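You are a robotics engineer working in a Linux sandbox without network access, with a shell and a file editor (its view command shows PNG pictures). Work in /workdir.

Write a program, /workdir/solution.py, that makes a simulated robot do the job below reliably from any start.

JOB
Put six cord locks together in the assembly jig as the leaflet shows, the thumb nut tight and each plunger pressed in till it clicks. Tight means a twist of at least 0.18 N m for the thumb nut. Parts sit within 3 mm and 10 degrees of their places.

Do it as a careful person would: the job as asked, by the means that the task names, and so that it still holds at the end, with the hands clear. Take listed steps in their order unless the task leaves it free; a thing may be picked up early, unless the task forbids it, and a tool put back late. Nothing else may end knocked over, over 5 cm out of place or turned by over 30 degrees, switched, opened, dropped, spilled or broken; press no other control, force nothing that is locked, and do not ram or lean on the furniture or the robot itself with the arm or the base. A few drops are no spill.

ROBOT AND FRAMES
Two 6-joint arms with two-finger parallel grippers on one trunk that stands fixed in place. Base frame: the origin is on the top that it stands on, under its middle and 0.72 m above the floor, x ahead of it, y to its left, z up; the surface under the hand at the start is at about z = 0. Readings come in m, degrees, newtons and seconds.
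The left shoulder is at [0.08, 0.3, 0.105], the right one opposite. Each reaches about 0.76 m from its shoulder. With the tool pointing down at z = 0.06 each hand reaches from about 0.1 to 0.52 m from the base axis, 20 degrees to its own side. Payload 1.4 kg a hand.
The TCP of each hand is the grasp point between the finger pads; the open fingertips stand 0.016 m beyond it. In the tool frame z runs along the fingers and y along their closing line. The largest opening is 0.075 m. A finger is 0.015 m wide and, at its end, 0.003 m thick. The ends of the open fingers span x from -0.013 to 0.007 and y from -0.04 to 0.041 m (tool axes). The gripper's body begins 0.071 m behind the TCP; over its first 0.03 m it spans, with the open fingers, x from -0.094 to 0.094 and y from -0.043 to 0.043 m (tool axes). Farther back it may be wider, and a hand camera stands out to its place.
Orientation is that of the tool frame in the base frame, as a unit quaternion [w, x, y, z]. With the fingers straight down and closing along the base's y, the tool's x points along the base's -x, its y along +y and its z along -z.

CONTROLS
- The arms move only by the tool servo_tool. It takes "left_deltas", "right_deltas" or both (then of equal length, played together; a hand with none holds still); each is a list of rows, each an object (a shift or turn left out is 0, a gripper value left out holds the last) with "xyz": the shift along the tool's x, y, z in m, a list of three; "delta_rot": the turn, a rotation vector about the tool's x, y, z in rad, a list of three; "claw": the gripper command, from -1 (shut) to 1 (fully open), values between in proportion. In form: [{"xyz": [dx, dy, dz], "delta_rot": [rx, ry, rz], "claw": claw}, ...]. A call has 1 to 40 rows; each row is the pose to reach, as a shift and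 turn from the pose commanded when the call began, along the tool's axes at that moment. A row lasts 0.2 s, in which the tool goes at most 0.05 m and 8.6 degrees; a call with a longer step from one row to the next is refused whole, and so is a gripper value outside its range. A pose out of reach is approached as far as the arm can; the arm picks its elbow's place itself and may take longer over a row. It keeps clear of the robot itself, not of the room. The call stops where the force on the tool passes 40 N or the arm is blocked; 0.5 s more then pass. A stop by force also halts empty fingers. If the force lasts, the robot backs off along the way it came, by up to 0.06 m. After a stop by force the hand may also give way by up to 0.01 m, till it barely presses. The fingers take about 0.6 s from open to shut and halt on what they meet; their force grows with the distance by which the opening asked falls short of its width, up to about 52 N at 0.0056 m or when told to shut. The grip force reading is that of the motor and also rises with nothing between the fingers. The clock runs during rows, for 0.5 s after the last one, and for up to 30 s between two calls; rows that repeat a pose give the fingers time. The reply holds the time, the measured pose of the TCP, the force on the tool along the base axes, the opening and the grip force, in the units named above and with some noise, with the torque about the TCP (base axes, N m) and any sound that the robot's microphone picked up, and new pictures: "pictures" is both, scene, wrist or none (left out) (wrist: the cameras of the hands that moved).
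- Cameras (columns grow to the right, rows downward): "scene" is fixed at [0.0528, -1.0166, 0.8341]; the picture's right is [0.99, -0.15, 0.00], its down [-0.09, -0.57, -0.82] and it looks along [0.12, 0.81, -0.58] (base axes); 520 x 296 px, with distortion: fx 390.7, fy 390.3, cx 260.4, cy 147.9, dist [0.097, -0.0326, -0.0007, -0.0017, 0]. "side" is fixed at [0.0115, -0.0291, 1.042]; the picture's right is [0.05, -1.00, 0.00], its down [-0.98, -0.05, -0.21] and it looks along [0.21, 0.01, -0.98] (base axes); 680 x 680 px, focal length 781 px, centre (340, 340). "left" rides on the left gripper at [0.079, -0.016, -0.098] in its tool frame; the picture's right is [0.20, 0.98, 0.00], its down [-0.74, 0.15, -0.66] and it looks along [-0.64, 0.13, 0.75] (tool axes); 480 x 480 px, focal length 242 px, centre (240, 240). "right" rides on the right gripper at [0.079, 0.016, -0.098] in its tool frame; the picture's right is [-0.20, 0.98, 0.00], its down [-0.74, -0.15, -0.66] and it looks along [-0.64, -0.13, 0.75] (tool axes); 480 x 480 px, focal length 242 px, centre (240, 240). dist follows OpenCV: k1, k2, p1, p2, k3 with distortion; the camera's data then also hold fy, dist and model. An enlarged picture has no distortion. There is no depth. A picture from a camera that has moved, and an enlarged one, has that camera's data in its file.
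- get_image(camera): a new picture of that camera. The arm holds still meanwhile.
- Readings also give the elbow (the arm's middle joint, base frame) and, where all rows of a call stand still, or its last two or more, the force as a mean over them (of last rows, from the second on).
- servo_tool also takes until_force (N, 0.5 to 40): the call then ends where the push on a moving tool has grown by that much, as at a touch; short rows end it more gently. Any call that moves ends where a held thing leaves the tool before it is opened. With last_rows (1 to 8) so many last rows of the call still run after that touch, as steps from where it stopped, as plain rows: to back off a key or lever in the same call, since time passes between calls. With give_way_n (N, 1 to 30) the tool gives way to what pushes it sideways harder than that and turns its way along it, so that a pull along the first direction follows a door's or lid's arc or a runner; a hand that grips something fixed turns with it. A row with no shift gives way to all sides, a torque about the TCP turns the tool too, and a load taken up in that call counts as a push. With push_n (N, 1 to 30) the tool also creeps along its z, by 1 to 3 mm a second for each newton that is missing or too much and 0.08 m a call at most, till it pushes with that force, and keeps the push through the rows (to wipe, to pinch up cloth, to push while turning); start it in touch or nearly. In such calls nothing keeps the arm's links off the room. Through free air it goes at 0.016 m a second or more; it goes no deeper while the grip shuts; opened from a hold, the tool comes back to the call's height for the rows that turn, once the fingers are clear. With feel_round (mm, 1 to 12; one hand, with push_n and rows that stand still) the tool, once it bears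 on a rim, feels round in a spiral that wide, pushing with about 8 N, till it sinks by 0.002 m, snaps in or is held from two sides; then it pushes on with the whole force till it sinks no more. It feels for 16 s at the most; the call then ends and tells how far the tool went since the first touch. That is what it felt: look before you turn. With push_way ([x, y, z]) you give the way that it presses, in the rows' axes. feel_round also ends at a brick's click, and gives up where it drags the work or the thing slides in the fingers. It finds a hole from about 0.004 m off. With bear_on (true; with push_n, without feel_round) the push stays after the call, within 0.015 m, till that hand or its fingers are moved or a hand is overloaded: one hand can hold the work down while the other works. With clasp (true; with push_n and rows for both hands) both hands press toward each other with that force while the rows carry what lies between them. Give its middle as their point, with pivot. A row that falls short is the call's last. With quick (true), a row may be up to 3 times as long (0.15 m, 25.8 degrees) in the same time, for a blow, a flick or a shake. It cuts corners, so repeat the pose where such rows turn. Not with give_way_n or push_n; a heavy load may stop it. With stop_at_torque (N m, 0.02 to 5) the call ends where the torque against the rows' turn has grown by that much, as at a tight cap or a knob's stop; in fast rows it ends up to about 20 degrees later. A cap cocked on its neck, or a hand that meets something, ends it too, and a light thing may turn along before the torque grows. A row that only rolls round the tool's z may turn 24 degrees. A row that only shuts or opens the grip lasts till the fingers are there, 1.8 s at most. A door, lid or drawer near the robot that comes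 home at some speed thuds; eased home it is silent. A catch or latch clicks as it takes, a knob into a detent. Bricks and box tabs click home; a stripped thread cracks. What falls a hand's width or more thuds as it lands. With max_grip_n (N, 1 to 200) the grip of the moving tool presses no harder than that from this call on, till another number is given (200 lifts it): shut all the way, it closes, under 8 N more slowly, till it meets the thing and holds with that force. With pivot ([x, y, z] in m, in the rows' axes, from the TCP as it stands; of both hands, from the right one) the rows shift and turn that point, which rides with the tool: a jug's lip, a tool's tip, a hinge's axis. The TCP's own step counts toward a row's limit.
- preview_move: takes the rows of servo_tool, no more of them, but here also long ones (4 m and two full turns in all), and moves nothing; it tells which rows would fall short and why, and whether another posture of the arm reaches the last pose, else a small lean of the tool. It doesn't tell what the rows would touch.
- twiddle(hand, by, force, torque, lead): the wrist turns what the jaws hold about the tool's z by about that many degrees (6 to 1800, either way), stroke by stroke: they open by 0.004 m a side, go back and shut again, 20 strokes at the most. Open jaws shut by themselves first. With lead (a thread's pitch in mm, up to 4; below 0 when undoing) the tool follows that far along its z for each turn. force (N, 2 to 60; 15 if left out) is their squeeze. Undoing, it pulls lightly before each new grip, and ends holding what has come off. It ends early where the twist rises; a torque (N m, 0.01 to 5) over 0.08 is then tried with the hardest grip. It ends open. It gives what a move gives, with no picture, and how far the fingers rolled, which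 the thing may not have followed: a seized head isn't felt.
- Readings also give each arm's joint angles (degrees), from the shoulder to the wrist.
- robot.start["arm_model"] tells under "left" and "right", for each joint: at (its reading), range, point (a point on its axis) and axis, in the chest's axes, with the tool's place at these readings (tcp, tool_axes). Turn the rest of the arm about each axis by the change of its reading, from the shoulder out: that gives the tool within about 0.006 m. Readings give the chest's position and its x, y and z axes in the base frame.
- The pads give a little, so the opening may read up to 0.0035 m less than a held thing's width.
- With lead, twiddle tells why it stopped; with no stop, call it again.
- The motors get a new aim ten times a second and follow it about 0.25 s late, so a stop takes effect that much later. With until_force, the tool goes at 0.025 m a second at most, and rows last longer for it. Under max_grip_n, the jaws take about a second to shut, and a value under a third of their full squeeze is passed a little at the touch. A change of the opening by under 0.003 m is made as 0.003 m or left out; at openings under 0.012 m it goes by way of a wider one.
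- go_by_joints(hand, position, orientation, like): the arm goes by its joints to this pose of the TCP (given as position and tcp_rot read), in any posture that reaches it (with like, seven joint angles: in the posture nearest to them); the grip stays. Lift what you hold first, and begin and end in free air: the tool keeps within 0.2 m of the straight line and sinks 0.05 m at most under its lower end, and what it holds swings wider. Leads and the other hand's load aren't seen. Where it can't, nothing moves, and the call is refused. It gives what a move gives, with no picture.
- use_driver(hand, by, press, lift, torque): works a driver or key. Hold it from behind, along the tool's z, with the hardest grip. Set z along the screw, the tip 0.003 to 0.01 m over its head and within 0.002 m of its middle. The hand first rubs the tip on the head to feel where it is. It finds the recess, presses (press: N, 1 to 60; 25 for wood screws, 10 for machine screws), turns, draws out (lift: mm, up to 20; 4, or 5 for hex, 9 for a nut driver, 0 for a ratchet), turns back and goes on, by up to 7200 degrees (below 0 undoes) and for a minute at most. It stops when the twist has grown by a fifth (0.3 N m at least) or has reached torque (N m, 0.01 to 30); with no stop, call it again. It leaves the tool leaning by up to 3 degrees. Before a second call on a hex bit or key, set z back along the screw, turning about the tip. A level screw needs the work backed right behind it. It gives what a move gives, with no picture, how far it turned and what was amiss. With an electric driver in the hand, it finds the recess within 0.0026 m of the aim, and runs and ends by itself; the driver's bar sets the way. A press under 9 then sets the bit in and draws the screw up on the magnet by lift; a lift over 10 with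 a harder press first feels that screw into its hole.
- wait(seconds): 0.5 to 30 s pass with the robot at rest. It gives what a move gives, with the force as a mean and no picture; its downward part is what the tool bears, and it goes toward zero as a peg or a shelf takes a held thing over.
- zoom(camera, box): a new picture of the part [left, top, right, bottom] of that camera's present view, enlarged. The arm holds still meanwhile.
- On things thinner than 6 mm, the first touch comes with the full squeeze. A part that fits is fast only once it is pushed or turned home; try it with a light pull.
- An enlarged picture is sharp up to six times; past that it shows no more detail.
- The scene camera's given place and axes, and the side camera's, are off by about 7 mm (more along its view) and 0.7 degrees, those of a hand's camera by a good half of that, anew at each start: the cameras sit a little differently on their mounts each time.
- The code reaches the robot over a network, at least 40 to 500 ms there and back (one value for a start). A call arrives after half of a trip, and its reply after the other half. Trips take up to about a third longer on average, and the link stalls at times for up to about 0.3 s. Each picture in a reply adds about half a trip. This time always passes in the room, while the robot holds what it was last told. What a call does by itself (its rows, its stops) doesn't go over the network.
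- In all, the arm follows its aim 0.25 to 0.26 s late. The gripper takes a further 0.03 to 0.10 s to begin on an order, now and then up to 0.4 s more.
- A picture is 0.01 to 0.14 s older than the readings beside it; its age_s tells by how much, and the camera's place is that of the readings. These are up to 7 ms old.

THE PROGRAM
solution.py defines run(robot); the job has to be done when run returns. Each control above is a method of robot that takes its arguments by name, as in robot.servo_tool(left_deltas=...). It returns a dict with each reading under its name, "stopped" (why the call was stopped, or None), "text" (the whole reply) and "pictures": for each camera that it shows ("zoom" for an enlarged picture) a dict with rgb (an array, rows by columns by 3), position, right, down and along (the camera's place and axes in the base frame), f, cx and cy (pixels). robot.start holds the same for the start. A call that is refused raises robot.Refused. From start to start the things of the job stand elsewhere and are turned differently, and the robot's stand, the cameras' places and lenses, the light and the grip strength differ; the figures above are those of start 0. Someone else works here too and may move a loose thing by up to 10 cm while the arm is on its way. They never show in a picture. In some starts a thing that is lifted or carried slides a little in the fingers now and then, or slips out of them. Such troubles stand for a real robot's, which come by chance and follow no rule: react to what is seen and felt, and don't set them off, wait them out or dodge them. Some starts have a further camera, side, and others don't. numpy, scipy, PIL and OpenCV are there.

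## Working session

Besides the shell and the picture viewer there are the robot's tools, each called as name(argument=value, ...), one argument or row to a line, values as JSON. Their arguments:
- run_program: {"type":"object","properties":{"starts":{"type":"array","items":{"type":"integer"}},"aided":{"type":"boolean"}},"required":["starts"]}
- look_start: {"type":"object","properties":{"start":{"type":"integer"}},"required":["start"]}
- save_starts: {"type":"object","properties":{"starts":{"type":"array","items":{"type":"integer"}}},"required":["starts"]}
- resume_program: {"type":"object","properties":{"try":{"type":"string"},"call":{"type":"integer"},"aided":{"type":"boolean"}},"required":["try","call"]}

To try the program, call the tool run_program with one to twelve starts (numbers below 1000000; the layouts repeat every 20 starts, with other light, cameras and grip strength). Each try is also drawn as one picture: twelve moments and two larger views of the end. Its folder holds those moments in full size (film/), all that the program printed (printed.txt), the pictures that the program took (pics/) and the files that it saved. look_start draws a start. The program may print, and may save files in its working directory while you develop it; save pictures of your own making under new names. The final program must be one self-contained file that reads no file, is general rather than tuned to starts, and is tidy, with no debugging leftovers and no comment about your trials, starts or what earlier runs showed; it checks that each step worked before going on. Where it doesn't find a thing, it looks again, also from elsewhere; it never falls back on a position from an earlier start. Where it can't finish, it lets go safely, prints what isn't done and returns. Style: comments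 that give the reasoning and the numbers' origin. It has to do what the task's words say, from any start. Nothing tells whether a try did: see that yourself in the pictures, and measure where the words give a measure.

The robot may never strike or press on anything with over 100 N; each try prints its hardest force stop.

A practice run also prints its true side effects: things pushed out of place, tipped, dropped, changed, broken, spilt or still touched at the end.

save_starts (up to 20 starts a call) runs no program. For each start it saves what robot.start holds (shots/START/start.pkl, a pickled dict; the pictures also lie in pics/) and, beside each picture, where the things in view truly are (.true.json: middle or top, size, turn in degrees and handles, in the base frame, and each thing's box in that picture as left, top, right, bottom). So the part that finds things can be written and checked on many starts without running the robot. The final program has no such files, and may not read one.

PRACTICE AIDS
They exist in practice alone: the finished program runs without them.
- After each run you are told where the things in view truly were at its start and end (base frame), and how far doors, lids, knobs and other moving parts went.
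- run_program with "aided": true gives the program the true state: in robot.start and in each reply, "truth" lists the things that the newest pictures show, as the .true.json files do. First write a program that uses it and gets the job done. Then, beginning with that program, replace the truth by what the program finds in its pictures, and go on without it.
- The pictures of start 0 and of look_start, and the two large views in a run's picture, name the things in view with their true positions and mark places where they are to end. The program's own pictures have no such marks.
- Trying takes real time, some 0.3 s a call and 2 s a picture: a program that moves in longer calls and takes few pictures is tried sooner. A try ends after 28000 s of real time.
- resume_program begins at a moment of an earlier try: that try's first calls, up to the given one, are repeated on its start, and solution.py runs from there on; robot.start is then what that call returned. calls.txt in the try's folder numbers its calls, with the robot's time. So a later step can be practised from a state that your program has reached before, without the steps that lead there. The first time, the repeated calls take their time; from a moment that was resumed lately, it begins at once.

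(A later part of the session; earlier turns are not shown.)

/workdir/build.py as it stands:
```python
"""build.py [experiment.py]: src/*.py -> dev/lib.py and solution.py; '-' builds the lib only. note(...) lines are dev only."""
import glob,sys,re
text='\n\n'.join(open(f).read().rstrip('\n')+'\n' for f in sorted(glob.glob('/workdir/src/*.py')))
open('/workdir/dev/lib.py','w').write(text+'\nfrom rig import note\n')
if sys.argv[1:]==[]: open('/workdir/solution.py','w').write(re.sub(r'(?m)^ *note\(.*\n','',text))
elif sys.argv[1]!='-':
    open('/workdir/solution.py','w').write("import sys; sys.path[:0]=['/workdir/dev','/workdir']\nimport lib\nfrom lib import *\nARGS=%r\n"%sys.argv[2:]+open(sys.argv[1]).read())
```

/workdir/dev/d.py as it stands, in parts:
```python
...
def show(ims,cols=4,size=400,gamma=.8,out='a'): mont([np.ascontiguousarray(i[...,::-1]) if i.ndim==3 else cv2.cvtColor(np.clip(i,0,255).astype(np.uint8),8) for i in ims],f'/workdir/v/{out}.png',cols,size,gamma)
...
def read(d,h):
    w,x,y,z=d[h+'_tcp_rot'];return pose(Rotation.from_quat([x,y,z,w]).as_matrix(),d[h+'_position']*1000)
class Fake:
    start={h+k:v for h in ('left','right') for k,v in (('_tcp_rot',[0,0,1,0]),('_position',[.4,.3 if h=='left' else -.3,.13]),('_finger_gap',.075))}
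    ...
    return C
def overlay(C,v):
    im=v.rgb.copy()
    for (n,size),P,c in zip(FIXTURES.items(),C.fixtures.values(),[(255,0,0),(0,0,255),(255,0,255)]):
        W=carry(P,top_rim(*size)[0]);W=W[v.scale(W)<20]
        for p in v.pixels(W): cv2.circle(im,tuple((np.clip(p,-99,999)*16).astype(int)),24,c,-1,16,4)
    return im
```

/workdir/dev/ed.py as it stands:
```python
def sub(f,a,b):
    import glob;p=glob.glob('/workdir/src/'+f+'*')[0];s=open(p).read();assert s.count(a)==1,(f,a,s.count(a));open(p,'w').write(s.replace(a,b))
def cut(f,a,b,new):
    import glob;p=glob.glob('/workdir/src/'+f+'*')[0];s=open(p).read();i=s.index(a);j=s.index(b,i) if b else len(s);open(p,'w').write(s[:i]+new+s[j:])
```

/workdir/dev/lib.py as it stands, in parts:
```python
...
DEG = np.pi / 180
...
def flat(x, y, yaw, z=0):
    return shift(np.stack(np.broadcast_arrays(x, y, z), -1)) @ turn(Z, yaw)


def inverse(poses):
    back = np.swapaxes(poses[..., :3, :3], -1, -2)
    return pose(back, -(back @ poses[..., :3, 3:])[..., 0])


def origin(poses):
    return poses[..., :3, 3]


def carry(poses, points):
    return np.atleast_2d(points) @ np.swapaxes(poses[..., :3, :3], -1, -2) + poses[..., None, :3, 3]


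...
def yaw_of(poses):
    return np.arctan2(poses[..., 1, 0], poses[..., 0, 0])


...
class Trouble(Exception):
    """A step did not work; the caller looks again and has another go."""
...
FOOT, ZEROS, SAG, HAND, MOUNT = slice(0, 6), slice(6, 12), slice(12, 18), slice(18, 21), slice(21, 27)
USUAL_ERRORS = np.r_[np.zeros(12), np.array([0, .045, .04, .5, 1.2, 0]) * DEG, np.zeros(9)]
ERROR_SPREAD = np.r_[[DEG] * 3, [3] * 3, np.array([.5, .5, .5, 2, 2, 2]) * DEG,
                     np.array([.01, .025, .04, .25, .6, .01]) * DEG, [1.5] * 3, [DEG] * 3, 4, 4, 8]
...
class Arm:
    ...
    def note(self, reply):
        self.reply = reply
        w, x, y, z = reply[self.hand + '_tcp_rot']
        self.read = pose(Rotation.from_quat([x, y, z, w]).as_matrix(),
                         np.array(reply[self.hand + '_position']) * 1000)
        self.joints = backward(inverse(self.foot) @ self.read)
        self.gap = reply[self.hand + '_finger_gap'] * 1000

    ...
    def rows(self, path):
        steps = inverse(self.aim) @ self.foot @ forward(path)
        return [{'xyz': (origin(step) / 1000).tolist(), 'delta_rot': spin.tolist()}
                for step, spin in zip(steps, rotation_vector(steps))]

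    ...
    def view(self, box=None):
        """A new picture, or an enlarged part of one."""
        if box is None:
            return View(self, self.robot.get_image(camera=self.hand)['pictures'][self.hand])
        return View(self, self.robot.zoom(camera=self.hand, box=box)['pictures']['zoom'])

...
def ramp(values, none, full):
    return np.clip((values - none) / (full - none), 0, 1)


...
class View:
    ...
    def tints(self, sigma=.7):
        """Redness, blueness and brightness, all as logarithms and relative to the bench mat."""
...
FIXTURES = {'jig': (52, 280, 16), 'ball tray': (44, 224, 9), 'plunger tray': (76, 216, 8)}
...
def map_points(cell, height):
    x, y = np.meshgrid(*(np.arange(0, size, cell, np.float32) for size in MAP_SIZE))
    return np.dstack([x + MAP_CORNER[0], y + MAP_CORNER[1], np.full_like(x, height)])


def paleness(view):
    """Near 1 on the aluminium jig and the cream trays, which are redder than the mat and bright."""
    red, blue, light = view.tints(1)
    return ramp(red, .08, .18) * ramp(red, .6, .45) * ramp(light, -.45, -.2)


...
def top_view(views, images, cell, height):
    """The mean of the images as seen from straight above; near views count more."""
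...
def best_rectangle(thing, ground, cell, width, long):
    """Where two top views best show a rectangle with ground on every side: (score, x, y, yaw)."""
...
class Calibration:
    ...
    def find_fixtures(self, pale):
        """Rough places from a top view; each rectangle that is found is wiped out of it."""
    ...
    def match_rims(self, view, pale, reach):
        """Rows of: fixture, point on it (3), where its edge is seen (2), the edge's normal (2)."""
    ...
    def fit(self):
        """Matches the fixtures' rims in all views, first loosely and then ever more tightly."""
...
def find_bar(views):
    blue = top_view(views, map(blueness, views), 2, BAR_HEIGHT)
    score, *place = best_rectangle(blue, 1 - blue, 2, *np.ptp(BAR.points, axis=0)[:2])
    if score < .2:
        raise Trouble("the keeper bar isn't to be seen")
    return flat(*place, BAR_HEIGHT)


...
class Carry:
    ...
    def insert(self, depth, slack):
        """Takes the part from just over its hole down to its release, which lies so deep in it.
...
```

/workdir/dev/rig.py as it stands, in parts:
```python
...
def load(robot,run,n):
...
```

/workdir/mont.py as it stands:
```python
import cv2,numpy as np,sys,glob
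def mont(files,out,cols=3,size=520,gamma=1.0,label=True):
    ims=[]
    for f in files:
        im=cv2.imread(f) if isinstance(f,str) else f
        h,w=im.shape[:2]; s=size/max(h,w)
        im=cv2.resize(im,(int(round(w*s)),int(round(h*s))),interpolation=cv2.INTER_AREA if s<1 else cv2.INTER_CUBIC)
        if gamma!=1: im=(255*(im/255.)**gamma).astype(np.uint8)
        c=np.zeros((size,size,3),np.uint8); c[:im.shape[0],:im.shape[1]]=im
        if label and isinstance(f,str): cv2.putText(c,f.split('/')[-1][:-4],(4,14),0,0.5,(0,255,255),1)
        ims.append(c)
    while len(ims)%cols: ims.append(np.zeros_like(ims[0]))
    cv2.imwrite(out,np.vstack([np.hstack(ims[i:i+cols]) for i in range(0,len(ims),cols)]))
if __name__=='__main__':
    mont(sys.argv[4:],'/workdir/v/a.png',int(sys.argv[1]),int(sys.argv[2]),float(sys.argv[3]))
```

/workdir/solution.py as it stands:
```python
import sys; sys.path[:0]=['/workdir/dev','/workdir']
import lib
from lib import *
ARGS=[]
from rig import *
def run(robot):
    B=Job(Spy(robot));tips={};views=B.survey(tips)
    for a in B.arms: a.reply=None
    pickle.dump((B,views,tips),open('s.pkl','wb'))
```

run_program(
  starts=[201,202,203,204,206,207,208,209,210,211,212,213],
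  aided=true,
)

```text
start 201: the program ran to its end; ended at 130 s after 62 calls; force stops 0; side effects: none; picture: runs/029_start201/film.png
truly, at the start (base frame, m): keeper bar middle [0.389, 0.211, 0.006], turned -93.0 degrees; cord lock ball middle [0.259, 0.164, 0.01], turned 113.0 degrees; small spring middle [0.34, 0.144, 0.005], turned 58.0 degrees; cord lock ball middle [0.229, 0.436, 0.01], turned -37.0 degrees; cord lock ball middle [0.419, -0.084, 0.01], turned 97.0 degrees; cord lock ball middle [0.201, 0.306, 0.01], turned -63.0 degrees; cord lock ball middle [0.414, 0.012, 0.01], turned -132.0 degrees; small spring middle [0.447, 0.176, 0.005], turned 165.0 degrees; cord lock ball middle [0.409, -0.031, 0.01], turned -67.0 degrees; thumb nut middle [0.232, -0.116, 0.008], turned -80.0 degrees; loose plunger middle [0.317, -0.202, 0.006], turned 110.0 degrees; loose plunger middle [0.44, -0.144, 0.006], turned 19.0 degrees; loose plunger middle [0.129, 0.041, 0.006], turned -63.0 degrees; loose plunger middle [0.306, 0.084, 0.006], turned -178.0 degrees; loose plunger middle [0.449, -0.211, 0.006], turned -87.0 degrees; loose plunger middle [0.152, -0.141, 0.006], turned 11.0 degrees
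truly, at the end (base frame, m): keeper bar middle [0.389, 0.211, 0.006], turned -93.0 degrees; cord lock ball middle [0.259, 0.164, 0.01], turned 113.0 degrees; cord lock ball middle [0.229, 0.436, 0.01], turned -37.0 degrees; cord lock ball middle [0.419, -0.084, 0.01], turned 97.0 degrees; cord lock ball middle [0.201, 0.306, 0.01], turned -63.0 degrees; cord lock ball middle [0.414, 0.012, 0.01], turned -132.0 degrees; small spring middle [0.447, 0.176, 0.005], turned 165.0 degrees; cord lock ball middle [0.409, -0.031, 0.01], turned -67.0 degrees; thumb nut middle [0.232, -0.116, 0.008], turned -80.0 degrees; loose plunger middle [0.317, -0.202, 0.006], turned 110.0 degrees; loose plunger middle [0.44, -0.144, 0.006], turned 19.0 degrees; loose plunger middle [0.129, 0.041, 0.006], turned -63.0 degrees; loose plunger middle [0.306, 0.084, 0.006], turned -178.0 degrees; loose plunger middle [0.449, -0.211, 0.006], turned -87.0 degrees; loose plunger middle [0.152, -0.141, 0.006], turned 11.0 degrees; sample tube middle [0.261, -0.301, 0.033], turned 0.0 degrees

start 202: the program ran to its end; ended at 107 s after 62 calls; force stops 0; side effects: none; picture: runs/029_start202/film.png
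truly, at the start (base frame, m): keeper bar middle [0.462, 0.114, 0.006], turned -96.0 degrees; cord lock ball middle [0.331, 0.308, 0.01], turned -6.0 degrees; small spring middle [0.499, -0.184, 0.005], turned 24.0 degrees; cord lock ball middle [0.419, 0.317, 0.01], turned -26.0 degrees; cord lock ball middle [0.225, 0.009, 0.01], turned -60.0 degrees; cord lock ball middle [0.312, -0.071, 0.01], turned -101.0 degrees; small spring middle [0.208, -0.094, 0.005], turned -77.0 degrees; cord lock ball middle [0.177, 0.234, 0.01], turned -104.0 degrees; small spring middle [0.479, -0.088, 0.005], turned 140.0 degrees; cord lock ball middle [0.22, 0.128, 0.01], turned -86.0 degrees; small spring middle [0.433, -0.046, 0.005], turned 15.0 degrees; thumb nut middle [0.129, -0.107, 0.008], turned 111.0 degrees; loose plunger middle [0.335, 0.027, 0.006], turned 1.0 degrees; loose plunger middle [0.259, -0.225, 0.006], turned 145.0 degrees; loose plunger middle [0.127, -0.168, 0.006], turned -128.0 degrees; loose plunger middle [0.212, -0.032, 0.006], turned -7.0 degrees
truly, at the end (base frame, m): keeper bar middle [0.462, 0.114, 0.006], turned -96.0 degrees; cord lock ball middle [0.331, 0.308, 0.01], turned -6.0 degrees; small spring middle [0.499, -0.184, 0.005], turned 24.0 degrees; cord lock ball middle [0.419, 0.317, 0.01], turned -26.0 degrees; cord lock ball middle [0.225, 0.009, 0.01], turned -60.0 degrees; cord lock ball middle [0.312, -0.071, 0.01], turned -101.0 degrees; small spring middle [0.208, -0.094, 0.005], turned -77.0 degrees; cord lock ball middle [0.177, 0.234, 0.01], turned -104.0 degrees; small spring middle [0.479, -0.088, 0.005], turned 140.0 degrees; cord lock ball middle [0.22, 0.128, 0.01], turned -86.0 degrees; small spring middle [0.433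, -0.046, 0.005], turned 15.0 degrees; thumb nut middle [0.129, -0.107, 0.008], turned 111.0 degrees; loose plunger middle [0.335, 0.027, 0.006], turned 1.0 degrees; loose plunger middle [0.259, -0.225, 0.006], turned 145.0 degrees; loose plunger middle [0.212, -0.032, 0.006], turned -7.0 degrees; loose plunger middle [0.459, -0.131, 0.006], turned 45.0 degrees

start 203: the program ran to its end; ended at 138 s after 62 calls; force stops 0; side effects: none; picture: runs/029_start203/film.png
truly, at the start (base frame, m): keeper bar middle [0.44, 0.148, 0.006], turned -90.0 degrees; cord lock ball middle [0.373, 0.017, 0.01], turned -128.0 degrees; small spring middle [0.193, 0.127, 0.005], turned 90.0 degrees; cord lock ball middle [0.499, 0.163, 0.01], turned 68.0 degrees; small spring middle [0.499, -0.029, 0.005], turned -162.0 degrees; cord lock ball middle [0.324, -0.055, 0.01], turned -90.0 degrees; small spring middle [0.185, 0.176, 0.005], turned 45.0 degrees; cord lock ball middle [0.384, 0.343, 0.01], turned -12.0 degrees; small spring middle [0.316, 0.039, 0.005], turned 45.0 degrees; cord lock ball middle [0.312, 0.079, 0.01], turned -140.0 degrees; small spring middle [0.187, -0.039, 0.005], turned -83.0 degrees; cord lock ball middle [0.231, 0.099, 0.01], turned 46.0 degrees; small spring middle [0.466, -0.178, 0.005], turned -130.0 degrees; thumb nut middle [0.134, -0.199, 0.008], turned 28.0 degrees; loose plunger middle [0.173, 0.027, 0.006], turned -79.0 degrees; loose plunger middle [0.49, -0.096, 0.006], turned 90.0 degrees
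truly, at the end (base frame, m): keeper bar middle [0.44, 0.148, 0.006], turned -90.0 degrees; cord lock ball middle [0.373, 0.017, 0.01], turned -128.0 degrees; small spring middle [0.193, 0.127, 0.005], turned 90.0 degrees; cord lock ball middle [0.499, 0.163, 0.01], turned 68.0 degrees; small spring middle [0.499, -0.029, 0.005], turned -162.0 degrees; cord lock ball middle [0.324, -0.055, 0.01], turned -90.0 degrees; small spring middle [0.185, 0.176, 0.005], turned 45.0 degrees; cord lock ball middle [0.384, 0.343, 0.01], turned -12.0 degrees; small spring middle [0.316, 0.039, 0.005], turned 45.0 degrees; cord lock ball middle [0.312, 0.079, 0.01], turned -140.0 degrees; small spring middle [0.187, -0.039, 0.005], turned -83.0 degrees; cord lock ball middle [0.231, 0.099, 0.01], turned 46.0 degrees; small spring middle [0.466, -0.178, 0.005], turned -130.0 degrees; thumb nut middle [0.134, -0.199, 0.008], turned 28.0 degrees; loose plunger middle [0.173, 0.027, 0.006], turned -79.0 degrees; loose plunger middle [0.49, -0.096, 0.006], turned 90.0 degrees

start 204: the program ran to its end; ended at 105 s after 62 calls; force stops 0; side effects: none; picture: runs/029_start204/film.png
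truly, at the start (base frame, m): keeper bar middle [0.44, 0.248, 0.006], turned -90.0 degrees; cord lock ball middle [0.393, 0.165, 0.01], turned 54.0 degrees; small spring middle [0.331, -0.087, 0.005], turned -86.0 degrees; cord lock ball middle [0.334, 0.474, 0.01], turned -109.0 degrees; cord lock ball middle [0.307, 0.106, 0.01], turned 22.0 degrees; small spring middle [0.488, 0.085, 0.005], turned -123.0 degrees; cord lock ball middle [0.139, 0.371, 0.01], turned 141.0 degrees; cord lock ball middle [0.436, 0.009, 0.009], turned 88.0 degrees; small spring middle [0.499, 0.128, 0.005], turned 173.0 degrees; cord lock ball middle [0.229, 0.051, 0.01], turned -14.0 degrees; small spring middle [0.485, -0.048, 0.005], turned -88.0 degrees; thumb nut middle [0.465, -0.097, 0.008], turned 13.0 degrees; loose plunger middle [0.219, -0.059, 0.006], turned -73.0 degrees; loose plunger middle [0.165, -0.015, 0.006], turned 38.0 degrees; loose plunger middle [0.1, 0.147, 0.006], turned 109.0 degrees; loose plunger middle [0.492, 0.293, 0.006], turned -68.0 degrees
truly, at the end (base frame, m): keeper bar middle [0.44, 0.248, 0.006], turned -90.0 degrees; cord lock ball middle [0.393, 0.165, 0.01], turned 54.0 degrees; small spring middle [0.331, -0.087, 0.005], turned -86.0 degrees; cord lock ball middle [0.334, 0.474, 0.01], turned -109.0 degrees; cord lock ball middle [0.307, 0.106, 0.01], turned 22.0 degrees; cord lock ball middle [0.139, 0.371, 0.01], turned 141.0 degrees; cord lock ball middle [0.436, 0.009, 0.009], turned 88.0 degrees; cord lock ball middle [0.229, 0.051, 0.01], turned -14.0 degrees; small spring middle [0.485, -0.048, 0.005], turned -88.0 degrees; thumb nut middle [0.465, -0.097, 0.008], turned 13.0 degrees; loose plunger middle [0.219, -0.059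, 0.006], turned -73.0 degrees; loose plunger middle [0.165, -0.015, 0.006], turned 38.0 degrees; loose plunger middle [0.1, 0.147, 0.006], turned 109.0 degrees; loose plunger middle [0.492, 0.293, 0.006], turned -68.0 degrees; loose plunger middle [0.458, 0.072, 0.006], turned 44.0 degrees; loose plunger middle [0.283, -0.079, 0.006], turned 130.0 degrees

start 206: the program ran to its end; ended at 100 s after 62 calls; force stops 0; side effects: none; picture: runs/029_start206/film.png
truly, at the start (base frame, m): keeper bar middle [0.465, 0.068, 0.006], turned -87.0 degrees; cord lock ball middle [0.196, 0.295, 0.01], turned 89.0 degrees; small spring middle [0.518, -0.144, 0.005], turned -97.0 degrees; cord lock ball middle [0.355, 0.436, 0.01], turned 101.0 degrees; small spring middle [0.417, 0.196, 0.005], turned 83.0 degrees; cord lock ball middle [0.422, 0.369, 0.01], turned -98.0 degrees; small spring middle [0.348, 0.11, 0.005], turned 12.0 degrees; cord lock ball middle [0.457, 0.29, 0.01], turned 85.0 degrees; small spring middle [0.409, 0.138, 0.005], turned 174.0 degrees; cord lock ball middle [0.471, 0.247, 0.01], turned 130.0 degrees; small spring middle [0.203, 0.037, 0.005], turned 50.0 degrees; cord lock ball middle [0.432, -0.129, 0.01], turned -89.0 degrees; small spring middle [0.195, 0.003, 0.005], turned -122.0 degrees; thumb nut middle [0.154, -0.046, 0.008], turned -67.0 degrees; loose plunger middle [0.174, 0.156, 0.006], turned -90.0 degrees; loose plunger middle [0.168, -0.106, 0.006], turned 41.0 degrees
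truly, at the end (base frame, m): keeper bar middle [0.465, 0.068, 0.006], turned -87.0 degrees; cord lock ball middle [0.196, 0.295, 0.01], turned 89.0 degrees; small spring middle [0.518, -0.144, 0.005], turned -97.0 degrees; cord lock ball middle [0.355, 0.436, 0.01], turned 101.0 degrees; small spring middle [0.417, 0.196, 0.005], turned 83.0 degrees; cord lock ball middle [0.422, 0.369, 0.01], turned -98.0 degrees; small spring middle [0.348, 0.11, 0.005], turned 12.0 degrees; cord lock ball middle [0.457, 0.29, 0.01], turned 85.0 degrees; small spring middle [0.409, 0.138, 0.005], turned 174.0 degrees; cord lock ball middle [0.471, 0.247, 0.01], turned 130.0 degrees; small spring middle [0.203, 0.037, 0.005], turned 50.0 degrees; cord lock ball middle [0.432, -0.129, 0.01], turned -89.0 degrees; small spring middle [0.195, 0.003, 0.005], turned -122.0 degrees; thumb nut middle [0.154, -0.046, 0.008], turned -67.0 degrees; loose plunger middle [0.174, 0.156, 0.006], turned -90.0 degrees; loose plunger middle [0.168, -0.106, 0.006], turned 41.0 degrees

start 207: the program ran to its end; ended at 102 s after 62 calls; force stops 0; side effects: none; picture: runs/029_start207/film.png
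truly, at the start (base frame, m): keeper bar middle [0.44, 0.148, 0.006], turned -90.0 degrees; cord lock ball middle [0.311, 0.053, 0.01], turned 68.0 degrees; small spring middle [0.32, -0.113, 0.005], turned -120.0 degrees; cord lock ball middle [0.343, 0.38, 0.01], turned -151.0 degrees; cord lock ball middle [0.474, -0.021, 0.01], turned -96.0 degrees; small spring middle [0.443, -0.215, 0.005], turned 127.0 degrees; cord lock ball middle [0.225, 0.29, 0.01], turned -93.0 degrees; cord lock ball middle [0.218, 0.03, 0.01], turned 176.0 degrees; small spring middle [0.326, 0.089, 0.005], turned -117.0 degrees; cord lock ball middle [0.455, -0.113, 0.01], turned -152.0 degrees; small spring middle [0.503, -0.12, 0.005], turned 31.0 degrees; thumb nut middle [0.13, 0.049, 0.008], turned 103.0 degrees; loose plunger middle [0.195, -0.101, 0.006], turned -30.0 degrees; loose plunger middle [0.206, -0.026, 0.006], turned 119.0 degrees; loose plunger middle [0.498, 0.084, 0.006], turned 54.0 degrees; loose plunger middle [0.155, -0.214, 0.006], turned -148.0 degrees
truly, at the end (base frame, m): keeper bar middle [0.44, 0.148, 0.006], turned -90.0 degrees; cord lock ball middle [0.311, 0.053, 0.01], turned 68.0 degrees; small spring middle [0.32, -0.113, 0.005], turned -120.0 degrees; cord lock ball middle [0.343, 0.38, 0.01], turned -151.0 degrees; cord lock ball middle [0.474, -0.021, 0.01], turned -96.0 degrees; small spring middle [0.443, -0.215, 0.005], turned 127.0 degrees; cord lock ball middle [0.225, 0.29, 0.01], turned -93.0 degrees; cord lock ball middle [0.218, 0.03, 0.01], turned 176.0 degrees; small spring middle [0.326, 0.089, 0.005], turned -117.0 degrees; cord lock ball middle [0.455, -0.113, 0.01], turned -152.0 degrees; small spring middle [0.503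, -0.12, 0.005], turned 31.0 degrees; thumb nut middle [0.13, 0.049, 0.008], turned 103.0 degrees; loose plunger middle [0.195, -0.101, 0.006], turned -30.0 degrees; loose plunger middle [0.206, -0.026, 0.006], turned 119.0 degrees; loose plunger middle [0.498, 0.084, 0.006], turned 54.0 degrees; loose plunger middle [0.155, -0.214, 0.006], turned -148.0 degrees

start 208: the program ran to its end; ended at 127 s after 62 calls; force stops 0; side effects: none; picture: runs/029_start208/film.png
truly, at the start (base frame, m): keeper bar middle [0.431, 0.173, 0.006], turned -94.0 degrees; cord lock ball middle [0.288, 0.272, 0.01], turned 92.0 degrees; small spring middle [0.149, -0.083, 0.005], turned 97.0 degrees; cord lock ball middle [0.491, 0.153, 0.01], turned -6.0 degrees; cord lock ball middle [0.352, 0.294, 0.01], turned 133.0 degrees; cord lock ball middle [0.323, -0.101, 0.01], turned 74.0 degrees; cord lock ball middle [0.186, -0.143, 0.01], turned 135.0 degrees; small spring middle [0.496, -0.174, 0.005], turned -9.0 degrees; cord lock ball middle [0.307, 0.09, 0.01], turned -131.0 degrees; thumb nut middle [0.109, -0.139, 0.008], turned 117.0 degrees; loose plunger middle [0.298, 0.202, 0.006], turned 172.0 degrees; loose plunger middle [0.453, 0.008, 0.006], turned -166.0 degrees; loose plunger middle [0.247, -0.168, 0.006], turned -1.0 degrees; loose plunger middle [0.187, 0.035, 0.006], turned -120.0 degrees; loose plunger middle [0.442, -0.054, 0.006], turned -118.0 degrees; loose plunger middle [0.199, -0.082, 0.006], turned -87.0 degrees
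truly, at the end (base frame, m): keeper bar middle [0.431, 0.173, 0.006], turned -94.0 degrees; cord lock ball middle [0.288, 0.272, 0.01], turned 92.0 degrees; small spring middle [0.149, -0.083, 0.005], turned 97.0 degrees; cord lock ball middle [0.491, 0.153, 0.01], turned -6.0 degrees; cord lock ball middle [0.352, 0.294, 0.01], turned 133.0 degrees; cord lock ball middle [0.323, -0.101, 0.01], turned 74.0 degrees; cord lock ball middle [0.186, -0.143, 0.01], turned 135.0 degrees; small spring middle [0.496, -0.174, 0.005], turned -9.0 degrees; cord lock ball middle [0.307, 0.09, 0.01], turned -131.0 degrees; thumb nut middle [0.109, -0.139, 0.008], turned 117.0 degrees; loose plunger middle [0.298, 0.202, 0.006], turned 172.0 degrees; loose plunger middle [0.453, 0.008, 0.006], turned -166.0 degrees; loose plunger middle [0.247, -0.168, 0.006], turned -1.0 degrees; loose plunger middle [0.187, 0.035, 0.006], turned -120.0 degrees; loose plunger middle [0.442, -0.054, 0.006], turned -118.0 degrees; loose plunger middle [0.199, -0.082, 0.006], turned -87.0 degrees

start 209: the program ran to its end; ended at 102 s after 62 calls; force stops 0; side effects: none; picture: runs/029_start209/film.png
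truly, at the start (base frame, m): keeper bar middle [0.44, 0.248, 0.006], turned -90.0 degrees; cord lock ball middle [0.196, 0.238, 0.01], turned -35.0 degrees; small spring middle [0.32, 0.239, 0.005], turned 78.0 degrees; cord lock ball middle [0.194, 0.315, 0.01], turned 47.0 degrees; cord lock ball middle [0.24, 0.382, 0.01], turned -103.0 degrees; small spring middle [0.439, -0.128, 0.005], turned 19.0 degrees; cord lock ball middle [0.398, 0.152, 0.01], turned 90.0 degrees; cord lock ball middle [0.222, -0.119, 0.01], turned -174.0 degrees; cord lock ball middle [0.493, 0.204, 0.01], turned -42.0 degrees; thumb nut middle [0.456, 0.041, 0.008], turned 157.0 degrees; loose plunger middle [0.397, 0.241, 0.006], turned 51.0 degrees; loose plunger middle [0.329, 0.136, 0.006], turned 27.0 degrees; loose plunger middle [0.304, -0.001, 0.006], turned 82.0 degrees; loose plunger middle [0.22, -0.005, 0.006], turned -53.0 degrees; loose plunger middle [0.32, 0.175, 0.006], turned 117.0 degrees; loose plunger middle [0.513, -0.134, 0.006], turned -179.0 degrees
truly, at the end (base frame, m): keeper bar middle [0.44, 0.248, 0.006], turned -90.0 degrees; cord lock ball middle [0.196, 0.238, 0.01], turned -35.0 degrees; small spring middle [0.32, 0.239, 0.005], turned 78.0 degrees; cord lock ball middle [0.194, 0.315, 0.01], turned 47.0 degrees; cord lock ball middle [0.24, 0.382, 0.01], turned -103.0 degrees; small spring middle [0.439, -0.128, 0.005], turned 19.0 degrees; cord lock ball middle [0.398, 0.152, 0.01], turned 90.0 degrees; cord lock ball middle [0.222, -0.119, 0.01], turned -174.0 degrees; cord lock ball middle [0.493, 0.204, 0.01], turned -42.0 degrees; thumb nut middle [0.456, 0.041, 0.008], turned 157.0 degrees; loose plunger middle [0.397, 0.241, 0.006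], turned 51.0 degrees; loose plunger middle [0.329, 0.136, 0.006], turned 27.0 degrees; loose plunger middle [0.304, -0.001, 0.006], turned 82.0 degrees; loose plunger middle [0.22, -0.005, 0.006], turned -53.0 degrees; loose plunger middle [0.32, 0.175, 0.006], turned 117.0 degrees; loose plunger middle [0.513, -0.134, 0.006], turned -179.0 degrees

start 210: the program ran to its end; ended at 119 s after 62 calls; force stops 0; side effects: none; picture: runs/029_start210/film.png
truly, at the start (base frame, m): keeper bar middle [0.483, 0.28, 0.006], turned 90.0 degrees; cord lock ball middle [0.147, 0.147, 0.01], turned 175.0 degrees; cord lock ball middle [0.493, 0.095, 0.01], turned -173.0 degrees; cord lock ball middle [0.31, 0.187, 0.01], turned 127.0 degrees; cord lock ball middle [0.429, 0.181, 0.01], turned -73.0 degrees; small spring middle [0.503, -0.098, 0.005], turned 23.0 degrees; cord lock ball middle [0.291, 0.281, 0.01], turned 91.0 degrees; small spring middle [0.43, 0.112, 0.005], turned 134.0 degrees; cord lock ball middle [0.173, -0.064, 0.01], turned 175.0 degrees; thumb nut middle [0.196, 0.104, 0.008], turned -138.0 degrees; loose plunger middle [0.429, 0.277, 0.006], turned -114.0 degrees; loose plunger middle [0.49, -0.14, 0.006], turned -155.0 degrees; loose plunger middle [0.143, 0.033, 0.006], turned -133.0 degrees; loose plunger middle [0.256, -0.131, 0.006], turned -156.0 degrees; loose plunger middle [0.469, -0.051, 0.006], turned 72.0 degrees; loose plunger middle [0.488, -0.194, 0.006], turned 168.0 degrees
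truly, at the end (base frame, m): keeper bar middle [0.483, 0.28, 0.006], turned 90.0 degrees; cord lock ball middle [0.147, 0.147, 0.01], turned 175.0 degrees; small spring middle [0.182, 0.352, 0.005], turned 13.0 degrees; cord lock ball middle [0.493, 0.095, 0.01], turned -173.0 degrees; cord lock ball middle [0.31, 0.187, 0.01], turned 127.0 degrees; cord lock ball middle [0.429, 0.181, 0.01], turned -73.0 degrees; small spring middle [0.503, -0.098, 0.005], turned 23.0 degrees; cord lock ball middle [0.291, 0.281, 0.01], turned 91.0 degrees; cord lock ball middle [0.173, -0.064, 0.01], turned 175.0 degrees; thumb nut middle [0.196, 0.104, 0.008], turned -138.0 degrees; loose plunger middle [0.429, 0.277, 0.006], turned -114.0 degrees; loose plunger middle [0.49, -0.14, 0.006], turned -155.0 degrees; loose plunger middle [0.143, 0.033, 0.006], turned -133.0 degrees; loose plunger middle [0.256, -0.131, 0.006], turned -156.0 degrees; loose plunger middle [0.469, -0.051, 0.006], turned 72.0 degrees; loose plunger middle [0.488, -0.194, 0.006], turned 168.0 degrees

start 211: the program ran to its end; ended at 112 s after 62 calls; force stops 0; side effects: none; picture: runs/029_start211/film.png
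truly, at the start (base frame, m): keeper bar middle [0.44, 0.148, 0.006], turned -90.0 degrees; cord lock ball middle [0.307, 0.104, 0.01], turned 173.0 degrees; small spring middle [0.496, 0.088, 0.005], turned -96.0 degrees; cord lock ball middle [0.499, 0.267, 0.01], turned 146.0 degrees; small spring middle [0.37, 0.138, 0.01], turned -22.0 degrees; cord lock ball middle [0.328, 0.053, 0.01], turned -110.0 degrees; small spring middle [0.487, -0.171, 0.005], turned 123.0 degrees; cord lock ball middle [0.204, 0.002, 0.01], turned 157.0 degrees; small spring middle [0.498, 0.131, 0.005], turned -155.0 degrees; cord lock ball middle [0.218, 0.213, 0.01], turned 65.0 degrees; cord lock ball middle [0.259, 0.282, 0.01], turned 72.0 degrees; small spring middle [0.488, 0.003, 0.005], turned -56.0 degrees; thumb nut middle [0.168, -0.086, 0.008], turned 40.0 degrees; loose plunger middle [0.09, 0.011, 0.006], turned 162.0 degrees; loose plunger middle [0.125, -0.092, 0.006], turned -95.0 degrees; loose plunger middle [0.17, -0.193, 0.006], turned -22.0 degrees
truly, at the end (base frame, m): keeper bar middle [0.44, 0.148, 0.006], turned -90.0 degrees; cord lock ball middle [0.307, 0.104, 0.01], turned 173.0 degrees; small spring middle [0.496, 0.088, 0.005], turned -96.0 degrees; cord lock ball middle [0.499, 0.267, 0.01], turned 146.0 degrees; small spring middle [0.37, 0.138, 0.01], turned -22.0 degrees; cord lock ball middle [0.328, 0.053, 0.01], turned -110.0 degrees; small spring middle [0.487, -0.171, 0.005], turned 123.0 degrees; cord lock ball middle [0.204, 0.002, 0.01], turned 157.0 degrees; cord lock ball middle [0.218, 0.213, 0.01], turned 65.0 degrees; cord lock ball middle [0.259, 0.282, 0.01], turned 72.0 degrees; small spring middle [0.488, 0.003, 0.005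], turned -56.0 degrees; loose plunger middle [0.09, 0.011, 0.006], turned 162.0 degrees; loose plunger middle [0.17, -0.193, 0.006], turned -22.0 degrees; loose plunger middle [0.482, -0.094, 0.006], turned 140.0 degrees; loose plunger middle [0.505, -0.061, 0.006], turned -22.0 degrees; loose plunger middle [0.233, 0.141, 0.006], turned -111.0 degrees

start 212: the program ran to its end; ended at 106 s after 62 calls; force stops 0; side effects: none; picture: runs/029_start212/film.png
truly, at the start (base frame, m): keeper bar middle [0.39, 0.098, 0.006], turned -90.0 degrees; cord lock ball middle [0.465, 0.237, 0.01], turned 68.0 degrees; cord lock ball middle [0.311, 0.264, 0.01], turned -1.0 degrees; small spring middle [0.14, -0.01, 0.005], turned -97.0 degrees; cord lock ball middle [0.071, 0.117, 0.01], turned 143.0 degrees; small spring middle [0.256, 0.066, 0.005], turned -168.0 degrees; cord lock ball middle [0.208, 0.163, 0.01], turned -3.0 degrees; cord lock ball middle [0.042, -0.121, 0.01], turned 46.0 degrees; small spring middle [0.153, -0.054, 0.005], turned 127.0 degrees; cord lock ball middle [0.263, 0.119, 0.01], turned 94.0 degrees; small spring middle [0.402, -0.095, 0.005], turned -71.0 degrees; thumb nut middle [0.431, -0.266, 0.008], turned -55.0 degrees; loose plunger middle [0.193, -0.26, 0.006], turned -87.0 degrees; loose plunger middle [0.26, -0.004, 0.006], turned 113.0 degrees; loose plunger middle [0.44, 0.042, 0.006], turned -5.0 degrees; loose plunger middle [0.253, -0.052, 0.006], turned -93.0 degrees
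truly, at the end (base frame, m): keeper bar middle [0.39, 0.098, 0.006], turned -90.0 degrees; cord lock ball middle [0.465, 0.237, 0.01], turned 68.0 degrees; small spring middle [0.252, 0.211, 0.005], turned -81.0 degrees; cord lock ball middle [0.311, 0.264, 0.01], turned -1.0 degrees; small spring middle [0.14, -0.01, 0.005], turned -97.0 degrees; cord lock ball middle [0.071, 0.117, 0.01], turned 143.0 degrees; small spring middle [0.256, 0.066, 0.005], turned -168.0 degrees; cord lock ball middle [0.208, 0.163, 0.01], turned -3.0 degrees; cord lock ball middle [0.042, -0.121, 0.01], turned 46.0 degrees; small spring middle [0.153, -0.054, 0.005], turned 127.0 degrees; cord lock ball middle [0.263, 0.119, 0.01], turned 94.0 degrees; small spring middle [0.402, -0.095, 0.005], turned -71.0 degrees; thumb nut middle [0.431, -0.266, 0.008], turned -55.0 degrees; loose plunger middle [0.193, -0.26, 0.006], turned -87.0 degrees; loose plunger middle [0.26, -0.004, 0.006], turned 113.0 degrees; loose plunger middle [0.44, 0.042, 0.006], turned -5.0 degrees

start 213: the program ran to its end; ended at 109 s after 62 calls; force stops 0; side effects: none; picture: runs/029_start213/film.png
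truly, at the start (base frame, m): keeper bar middle [0.44, 0.148, 0.006], turned -90.0 degrees; cord lock ball middle [0.394, 0.101, 0.01], turned -92.0 degrees; cord lock ball middle [0.494, 0.243, 0.01], turned 100.0 degrees; small spring middle [0.437, -0.135, 0.005], turned -56.0 degrees; cord lock ball middle [0.502, 0.117, 0.01], turned -15.0 degrees; small spring middle [0.304, -0.211, 0.005], turned 102.0 degrees; cord lock ball middle [0.171, 0.123, 0.01], turned -109.0 degrees; small spring middle [0.314, 0.177, 0.005], turned -150.0 degrees; cord lock ball middle [0.309, 0.075, 0.01], turned 176.0 degrees; small spring middle [0.427, -0.208, 0.004], turned 93.0 degrees; cord lock ball middle [0.139, -0.122, 0.01], turned -52.0 degrees; small spring middle [0.48, -0.178, 0.005], turned 63.0 degrees; thumb nut middle [0.488, -0.218, 0.008], turned -136.0 degrees; loose plunger middle [0.208, 0.283, 0.006], turned -149.0 degrees; loose plunger middle [0.503, 0.026, 0.006], turned 68.0 degrees; loose plunger middle [0.198, -0.083, 0.006], turned 64.0 degrees
truly, at the end (base frame, m): keeper bar middle [0.44, 0.148, 0.006], turned -90.0 degrees; cord lock ball middle [0.394, 0.101, 0.01], turned -92.0 degrees; cord lock ball middle [0.494, 0.243, 0.01], turned 100.0 degrees; small spring middle [0.437, -0.135, 0.005], turned -56.0 degrees; cord lock ball middle [0.502, 0.117, 0.01], turned -15.0 degrees; small spring middle [0.304, -0.211, 0.005], turned 102.0 degrees; cord lock ball middle [0.171, 0.123, 0.01], turned -109.0 degrees; small spring middle [0.314, 0.177, 0.005], turned -150.0 degrees; cord lock ball middle [0.309, 0.075, 0.01], turned 176.0 degrees; small spring middle [0.427, -0.208, 0.004], turned 93.0 degrees; cord lock ball middle [0.139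, -0.122, 0.01], turned -52.0 degrees; small spring middle [0.48, -0.178, 0.005], turned 63.0 degrees; thumb nut middle [0.488, -0.218, 0.008], turned -136.0 degrees; loose plunger middle [0.208, 0.283, 0.006], turned -149.0 degrees; loose plunger middle [0.503, 0.026, 0.006], turned 68.0 degrees; loose plunger middle [0.198, -0.083, 0.006], turned 64.0 degrees
```

```bash
cd /workdir; python3 - <<'EOF'
s=open('dev/d.py').read();i=s.index('class Fake');j=s.index('def overlay')
s=s[:i]+'''SURVEYS=sorted(glob.glob('/workdir/runs/*/s.pkl'))
def cal(f):
    B,views,tips=pickle.load(open(f,'rb'));B.calibration=Calibration(B.arms,views,tips);return B,B.calibration,tips
'''+s[j:];open('dev/d.py','w').write(s)
EOF
cat > /tmp/t.py <<'EOF'
import sys; sys.path.insert(0,'dev')
from d import *
ims=[]
for f in SURVEYS:
    B,C,tips=cal(f);pale=[paleness(v) for v in C.views]
    P=top_view(C.views,pale,4,10);Bl=top_view(C.views,[p*(v.tints(1)[1]-v.tints(1)[0]) for p,v in zip(pale,C.views)],4,10)/(P+1e-3)
    C.find_fixtures(pale);pts=map_points(4,0)
    bl=[np.median(Bl[(abs(carry(inverse(flat(*p)),pts)[...,:2])<[15,90]).all(-1)]) for p in C.places];p0=C.places;C.places=None
    try: m=C.fit()
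    except Trouble as e: m=9
    print(f[-9:-6],np.array(bl),'%.2f'%m,abs(C.places-p0)[:,:2].max().round(),np.array([abs((a.errors-USUAL_ERRORS)/ERROR_SPREAD).max() for a in C.arms]),C.places[:,2]/DEG)
    ims.append((np.dstack([ramp(Bl,-.1,-.25),.5+0*Bl,ramp(Bl,-.25,-.1)])*P[...,None]*255).astype(np.uint8)[70:235])
show(ims,6,250,1)
EOF
python3 /tmp/t.py
```

```text
201 [-0.11 -0.26 -0.28] 0.07 18.0 [1.5  2.25] [-0.04 -0.11 -0.24]
202 [-0.23 -0.1  -0.23] 0.16 45.0 [6.75 5.26] [1.64 1.54 1.39]
203 [-0.08 -0.24 -0.24] 0.08 18.0 [2.05 2.07] [-1.2  -1.24 -1.16]
204 [-0.08 -0.23 -0.23] 0.09 20.0 [2.26 1.31] [0.19 0.1  0.23]
206 [-0.08 -0.23 -0.24] 0.09 9.0 [1.53 1.9 ] [-0.43 -0.56 -0.41]
207 [-0.24 -0.25 -0.1 ] 0.18 32.0 [4.28 3.27] [1.13 0.68 0.52]
208 [-0.09 -0.24 -0.23] 0.08 15.0 [1.66 1.25] [-1.52 -1.51 -1.48]
209 [-0.09 -0.23 -0.23] 0.09 13.0 [1.32 1.49] [-0.18 -0.26 -0.14]
210 [-0.1  -0.24 -0.25] 0.10 44.0 [3.56 2.94] [2.47 2.42 2.51]
211 [-0.09 -0.22 -0.22] 0.07 24.0 [1.86 1.97] [ 0.22 -0.    0.28]
212 [-0.1  -0.25 -0.24] 0.08 30.0 [1.56 1.57] [0.19 0.18 0.3 ]
213 [-0.1  -0.23 -0.2 ] 0.11 7.0 [2.69 3.24] [1.03 1.07 1.07]
```

View /workdir/v/a.png

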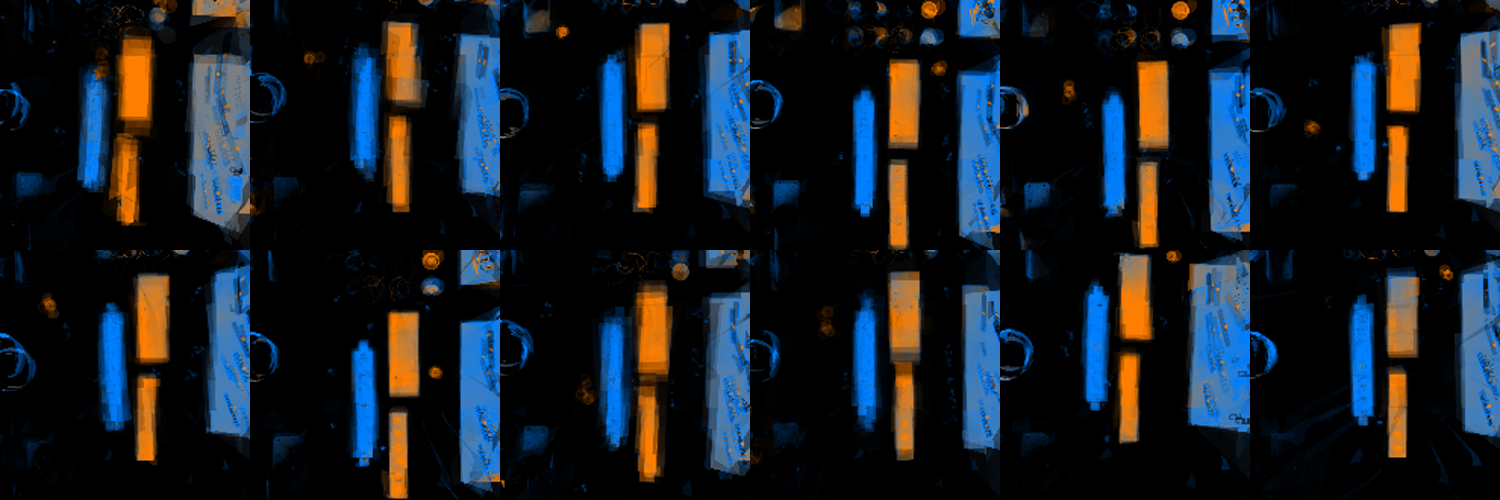

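```bash
cd /workdir && cat > /tmp/e.py <<'EOF'
import sys; sys.path.insert(0,'dev')
from ed import sub,cut
sub('f_','''def greenness(view):''','''def creaminess(view):
    """Tells the trays (red exceeds blue by 0.23) from the jig (by 0.09)."""
    red, blue, _ = view.tints(1)
    return ramp(red - blue, .13, .19)


def greenness(view):''')
cut('f_',"    def find_fixtures(self, pale):","    def match_rims",'''    def find_fixtures(self, pale):
        """Rough places from top views. The wide tray is wiped out before the narrow one is sought."""
        views, points, places = self.views, map_points(4, 0), {}
        cream = top_view(views, (image * creaminess(view) for view, image in zip(views, pale)), 4, 10)
        grey = top_view(views, pale, 4, 10) - cream
        ground = top_view(views, map(greenness, views), 4, 5)
        for name, plan in (('jig', grey), ('plunger tray', cream), ('ball tray', cream)):
            size = np.array(FIXTURES[name][:2])
            score, *places[name] = best_rectangle(plan, ground, 4, *size)
            note('fixture', name, score)
            if score < .1:
                raise Trouble(f"the {name} isn't to be seen")
            plan[(abs(carry(inverse(flat(*places[name])), points)[..., :2]) < size / 2 + 6).all(-1)] = 0
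        self.places = np.array([places[name] for name in FIXTURES])

''')
EOF
python3 /tmp/e.py; python3 build.py -; cat > dev/t10.py <<'EOF'
import sys; sys.path.insert(0,'dev')
from d import *
sc=[];lib.note=lambda *a,**k:sc.append(a[2])
for f in SURVEYS[int(sys.argv[1])::2]:
    B,C,tips=cal(f);sc.clear()
    try: m=C.fit()
    except Trouble as e: m=9
    cnt=np.zeros((2,3,4),int)
    for v in C.views:
        r=C.match_rims(v,paleness(v),2)
        for k,s in enumerate(FIXTURES.values()):
            q=r[r[:,0]==k];cnt[C.arms.index(v.arm),k]+=[(q[:,1]==s[0]/2).sum(),(q[:,1]==-s[0]/2).sum(),(q[:,2]==s[1]/2).sum(),(q[:,2]==-s[1]/2).sum()]
    bar=find_bar(C.views)
    print(f[-9:-6],np.array(sc),'%.2f'%m,np.array([abs((a.errors-USUAL_ERRORS)/ERROR_SPREAD).max() for a in C.arms]),[int(abs((a.errors-USUAL_ERRORS)/ERROR_SPREAD).argmax()) for a in C.arms],cnt[:,:,2:].ravel(),origin(bar)[:2].round(),round(yaw_of(bar)/DEG))
    pickle.dump(B,open(f[:-5]+'c.pkl','wb'))
EOF
(python3 dev/t10.py 0 & python3 dev/t10.py 1; wait) | sort
```

```text
201 [0.28 0.39 0.32] 0.07 [1.5  2.25] [10, 9] [76 51 33 66 47 18  0 80  0 70 80 30] [371. 213.] -3
202 [0.26 0.3  0.35] 0.08 [2.15 2.29] [4, 11] [32 43 40 79 60 14 40 36 14 56 63 40] [455. 130.] -4
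203 [0.28 0.36 0.44] 0.08 [2.05 2.07] [8, 16] [18 21 47 68 57 14  4 15  0 70 68 44] [446. 138.] -2
204 [0.32 0.4  0.54] 0.09 [2.26 1.31] [15, 20] [16 32 42 80 21 59  0 17  0 31 88 21] [436. 250.] 0
206 [0.3  0.4  0.56] 0.09 [1.88 1.38] [15, 20] [19 22 42 77 17 57  0 19  0 14 61 19] [455.  64.] 3
207 [0.3  0.33 0.6 ] 0.07 [1.69 1.48] [8, 5] [23 21 43 66 59 13  0 18  0 63 71 47] [440. 136.] -2
208 [0.31 0.33 0.51] 0.08 [1.66 1.23] [11, 16] [ 6  7 22 59 59 14  7 10 14 44 65 59] [440. 160.] -6
209 [0.31 0.4  0.5 ] 0.09 [1.32 1.49] [15, 20] [21 27 42 71 22 54  0 19  0 25 66 30] [440. 244.] 0
210 [0.26 0.35 0.37] 0.10 [3.56 2.94] [14, 9] [71 63 42 65 18 13 35 73 14 29 57 40] [477. 296.] 3
211 [0.36 0.29 0.45] 0.07 [1.86 1.97] [9, 9] [30 46 52 69 56 14 28 42  0 64 67 52] [420. 146.] 0
212 [0.3  0.43 0.53] 0.08 [1.56 1.57] [16, 20] [69 22 61 84 58 11 44 42  4 70 70 21] [392. 100.] 0
213 [0.31 0.25 0.17] 0.11 [2.48 4.96] [15, 13] [13 11 43 14  8 25 16 13 67 36  5 23] [436. 154.] 2
```

```bash
cd /workdir && cat > /tmp/e.py <<'EOF'
import sys; sys.path.insert(0,'dev')
from ed import sub,cut
cut('f_',"    def find_fixtures(self, pale):","    def match_rims",'''    def find_fixtures(self, pale):
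        """Rough places from top views. Each tray fits over the other in part, so they are sought
        in both orders, with the first one wiped out."""
        views, points = self.views, map_points(4, 0)
        cream = top_view(views, (image * creaminess(view) for view, image in zip(views, pale)), 4, 10)
        grey = top_view(views, pale, 4, 10) - cream
        ground = top_view(views, map(greenness, views), 4, 5)

        def find(*trays):
            found, left = {'jig': best_rectangle(grey, ground, 4, *FIXTURES['jig'][:2])}, cream.copy()
            for name in trays:
                size = np.array(FIXTURES[name][:2])
                found[name] = best_rectangle(left, 1 - cream - grey, 4, *size)
                local = carry(inverse(flat(*found[name][1:])), points)
                left[(abs(local[..., :2]) < size / 2 + 6).all(-1)] = 0
            return np.array([found[name] for name in FIXTURES])

        best = max(find('ball tray', 'plunger tray'), find('plunger tray', 'ball tray'),
                   key=lambda rows: rows[:, 0].prod())
        note('fixtures', 0, best[:, 0])
        if best[:, 0].min() < .1:
            raise Trouble("the jig or a tray isn't to be seen")
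        self.places = best[:, 1:]

''')
sub('f_',"return ramp(red - blue, .13, .19)","return ramp(red - blue, .12, .18)")
sub('f_',"""        if misfit > .5:
""","""        rows = np.vstack(matches)
        halves = np.array(list(FIXTURES.values()))[rows[:, 0].astype(int), :2] / 2
        _, per_side = np.unique(np.c_[rows[:, 0], np.trunc(rows[:, 1:3] / halves) + 1], axis=0, return_counts=True)
        note('sides', misfit, per_side)
        if misfit > .3 or (per_side >= 6).sum() < 4 * len(FIXTURES):
""")
sub('d_',"np.array([.5, .5, .5, 2, 2, 2]) * DEG","np.array([.5, .6, .6, 2.5, 2.5, 2.5]) * DEG")
sub('d_',"[.01, .025, .04, .25, .6, .01]","[.01, .035, .06, .35, .7, .01]")
EOF
python3 /tmp/e.py; python3 build.py -; sed -i "s/np.array(sc),/*sc,/; s/,cnt\[:,:,2:\].ravel()//" dev/t10.py; (python3 dev/t10.py 0 & python3 dev/t10.py 1; wait) | sort
```

```text
201 [0.24 0.36 0.44] [429 131  76 507 192 136  33 117 351  48 127 215] 0.07 [1.33 1.8 ] [1, 9] [371. 213.] -3
202 [0.25 0.39 0.34] [584  79  71 446 313 135  54 179 335  54 123 195] 0.08 [2.14 2.15] [4, 4] [455. 130.] -4
203 [0.26 0.49 0.41] [531  36  26 425 263 138  47 151 298  58 125 209] 0.09 [1.8  1.86] [8, 5] [446. 138.] -2
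204 [0.31 0.61 0.48] [452  52  16 355 159 111  42 104 394  85 109 275] 0.09 [1.65 1.34] [15, 20] [436. 250.] 0
206 [0.28 0.6  0.47] [433  41  20 328 160  91  42  87 432  76  78 253] 0.09 [1.53 1.34] [14, 20] [455.  64.] 3
207 [0.27 0.67 0.38] [512  38  24 426 258 129  43 162 331  60 130 202] 0.07 [1.68 1.51] [8, 5] [440. 136.] -2
208 [0.3  0.57 0.4 ] [562  17  14 423 245 103  36 148 310  73 124 226] 0.08 [1.33 1.17] [11, 5] [440. 160.] -6
209 [0.29 0.65 0.53] [459  44  19 350 180  96  42 106 415  84  87 268] 0.08 [1.   1.56] [15, 20] [440. 244.] 0
210 [0.25 0.41 0.39] [552 137 105 438 222  94  56 152 313  53  75 249] 0.10 [3.32 2.94] [14, 20] [477. 296.] 3
211 [0.35 0.5  0.36] [520  88  58 445 320 133  52 153 330  66 123 121] 0.07 [1.75 1.76] [4, 4] [420. 146.] 0
212 [0.27 0.57 0.5 ] [476  65 113 601 407 154  65 221 255  32 128 161] 0.08 [1.35 1.58] [16, 20] [392. 100.] 0
213 [0.29 0.64 0.32] [519  30  30 407 291 129  43 151 245  59 102 206] 0.11 [2.93 3.73] [14, 14] [436. 152.] 0
```

```bash
cd /workdir && cat > /tmp/t.py <<'EOF'
import sys; sys.path.insert(0,'dev')
from d import *
for f in SURVEYS:
    B=pickle.load(open(f[:-5]+'c.pkl','rb'))
    print(f[-9:-6],*[np.r_[a.errors[SAG][1:5]/DEG,a.errors[5]] for a in B.arms],B.calibration.blooms)
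EOF
python3 /tmp/t.py
```

```text
201 [ 0.05 -0.    0.85  0.82 -3.37] [ 0.04  0.04  0.86  1.19 -3.69] [0.16 0.17]
202 [ 0.05  0.1   0.77  0.69 -5.32] [ 0.06 -0.02  0.78  1.05 -0.91] [0.34 0.07]
203 [0.03 0.05 0.8  1.21 0.05] [ 0.05 -0.05  0.83 -0.05 -5.58] [0.33 0.09]
204 [0.03 0.01 1.08 1.08 1.39] [ 0.06  0.06  0.71  0.76 -1.  ] [0.09 0.12]
206 [ 0.05 -0.05  1.02  1.15  2.36] [ 0.06  0.03  0.7   0.85 -2.29] [0.13 0.12]
207 [0.01 0.1  0.81 1.53 1.03] [ 0.05 -0.01  0.87  0.67 -4.52] [0.37 0.34]
208 [ 0.04  0.02  0.67  1.   -2.  ] [ 0.05  0.06  0.58  0.45 -3.5 ] [0.35 0.29]
209 [0.05 0.05 0.85 1.01 1.86] [ 0.06  0.07  0.75  0.66 -0.5 ] [0.38 0.08]
210 [ 0.04 -0.16  0.99  0.47 -1.56] [0.04 0.14 0.8  2.76 4.74] [0.21 0.31]
211 [ 0.05 -0.02  0.84  1.02 -2.25] [ 0.05 -0.05  0.83  1.15 -3.28] [0.35 0.29]
212 [ 0.05 -0.    0.7   0.25 -1.21] [0.04 0.06 0.58 0.84 0.24] [0.25 0.32]
213 [ 0.05 -0.14  0.97  0.49 -0.93] [ 0.07  0.26  0.92  1.19 -1.93] [0.19 0.19]
```

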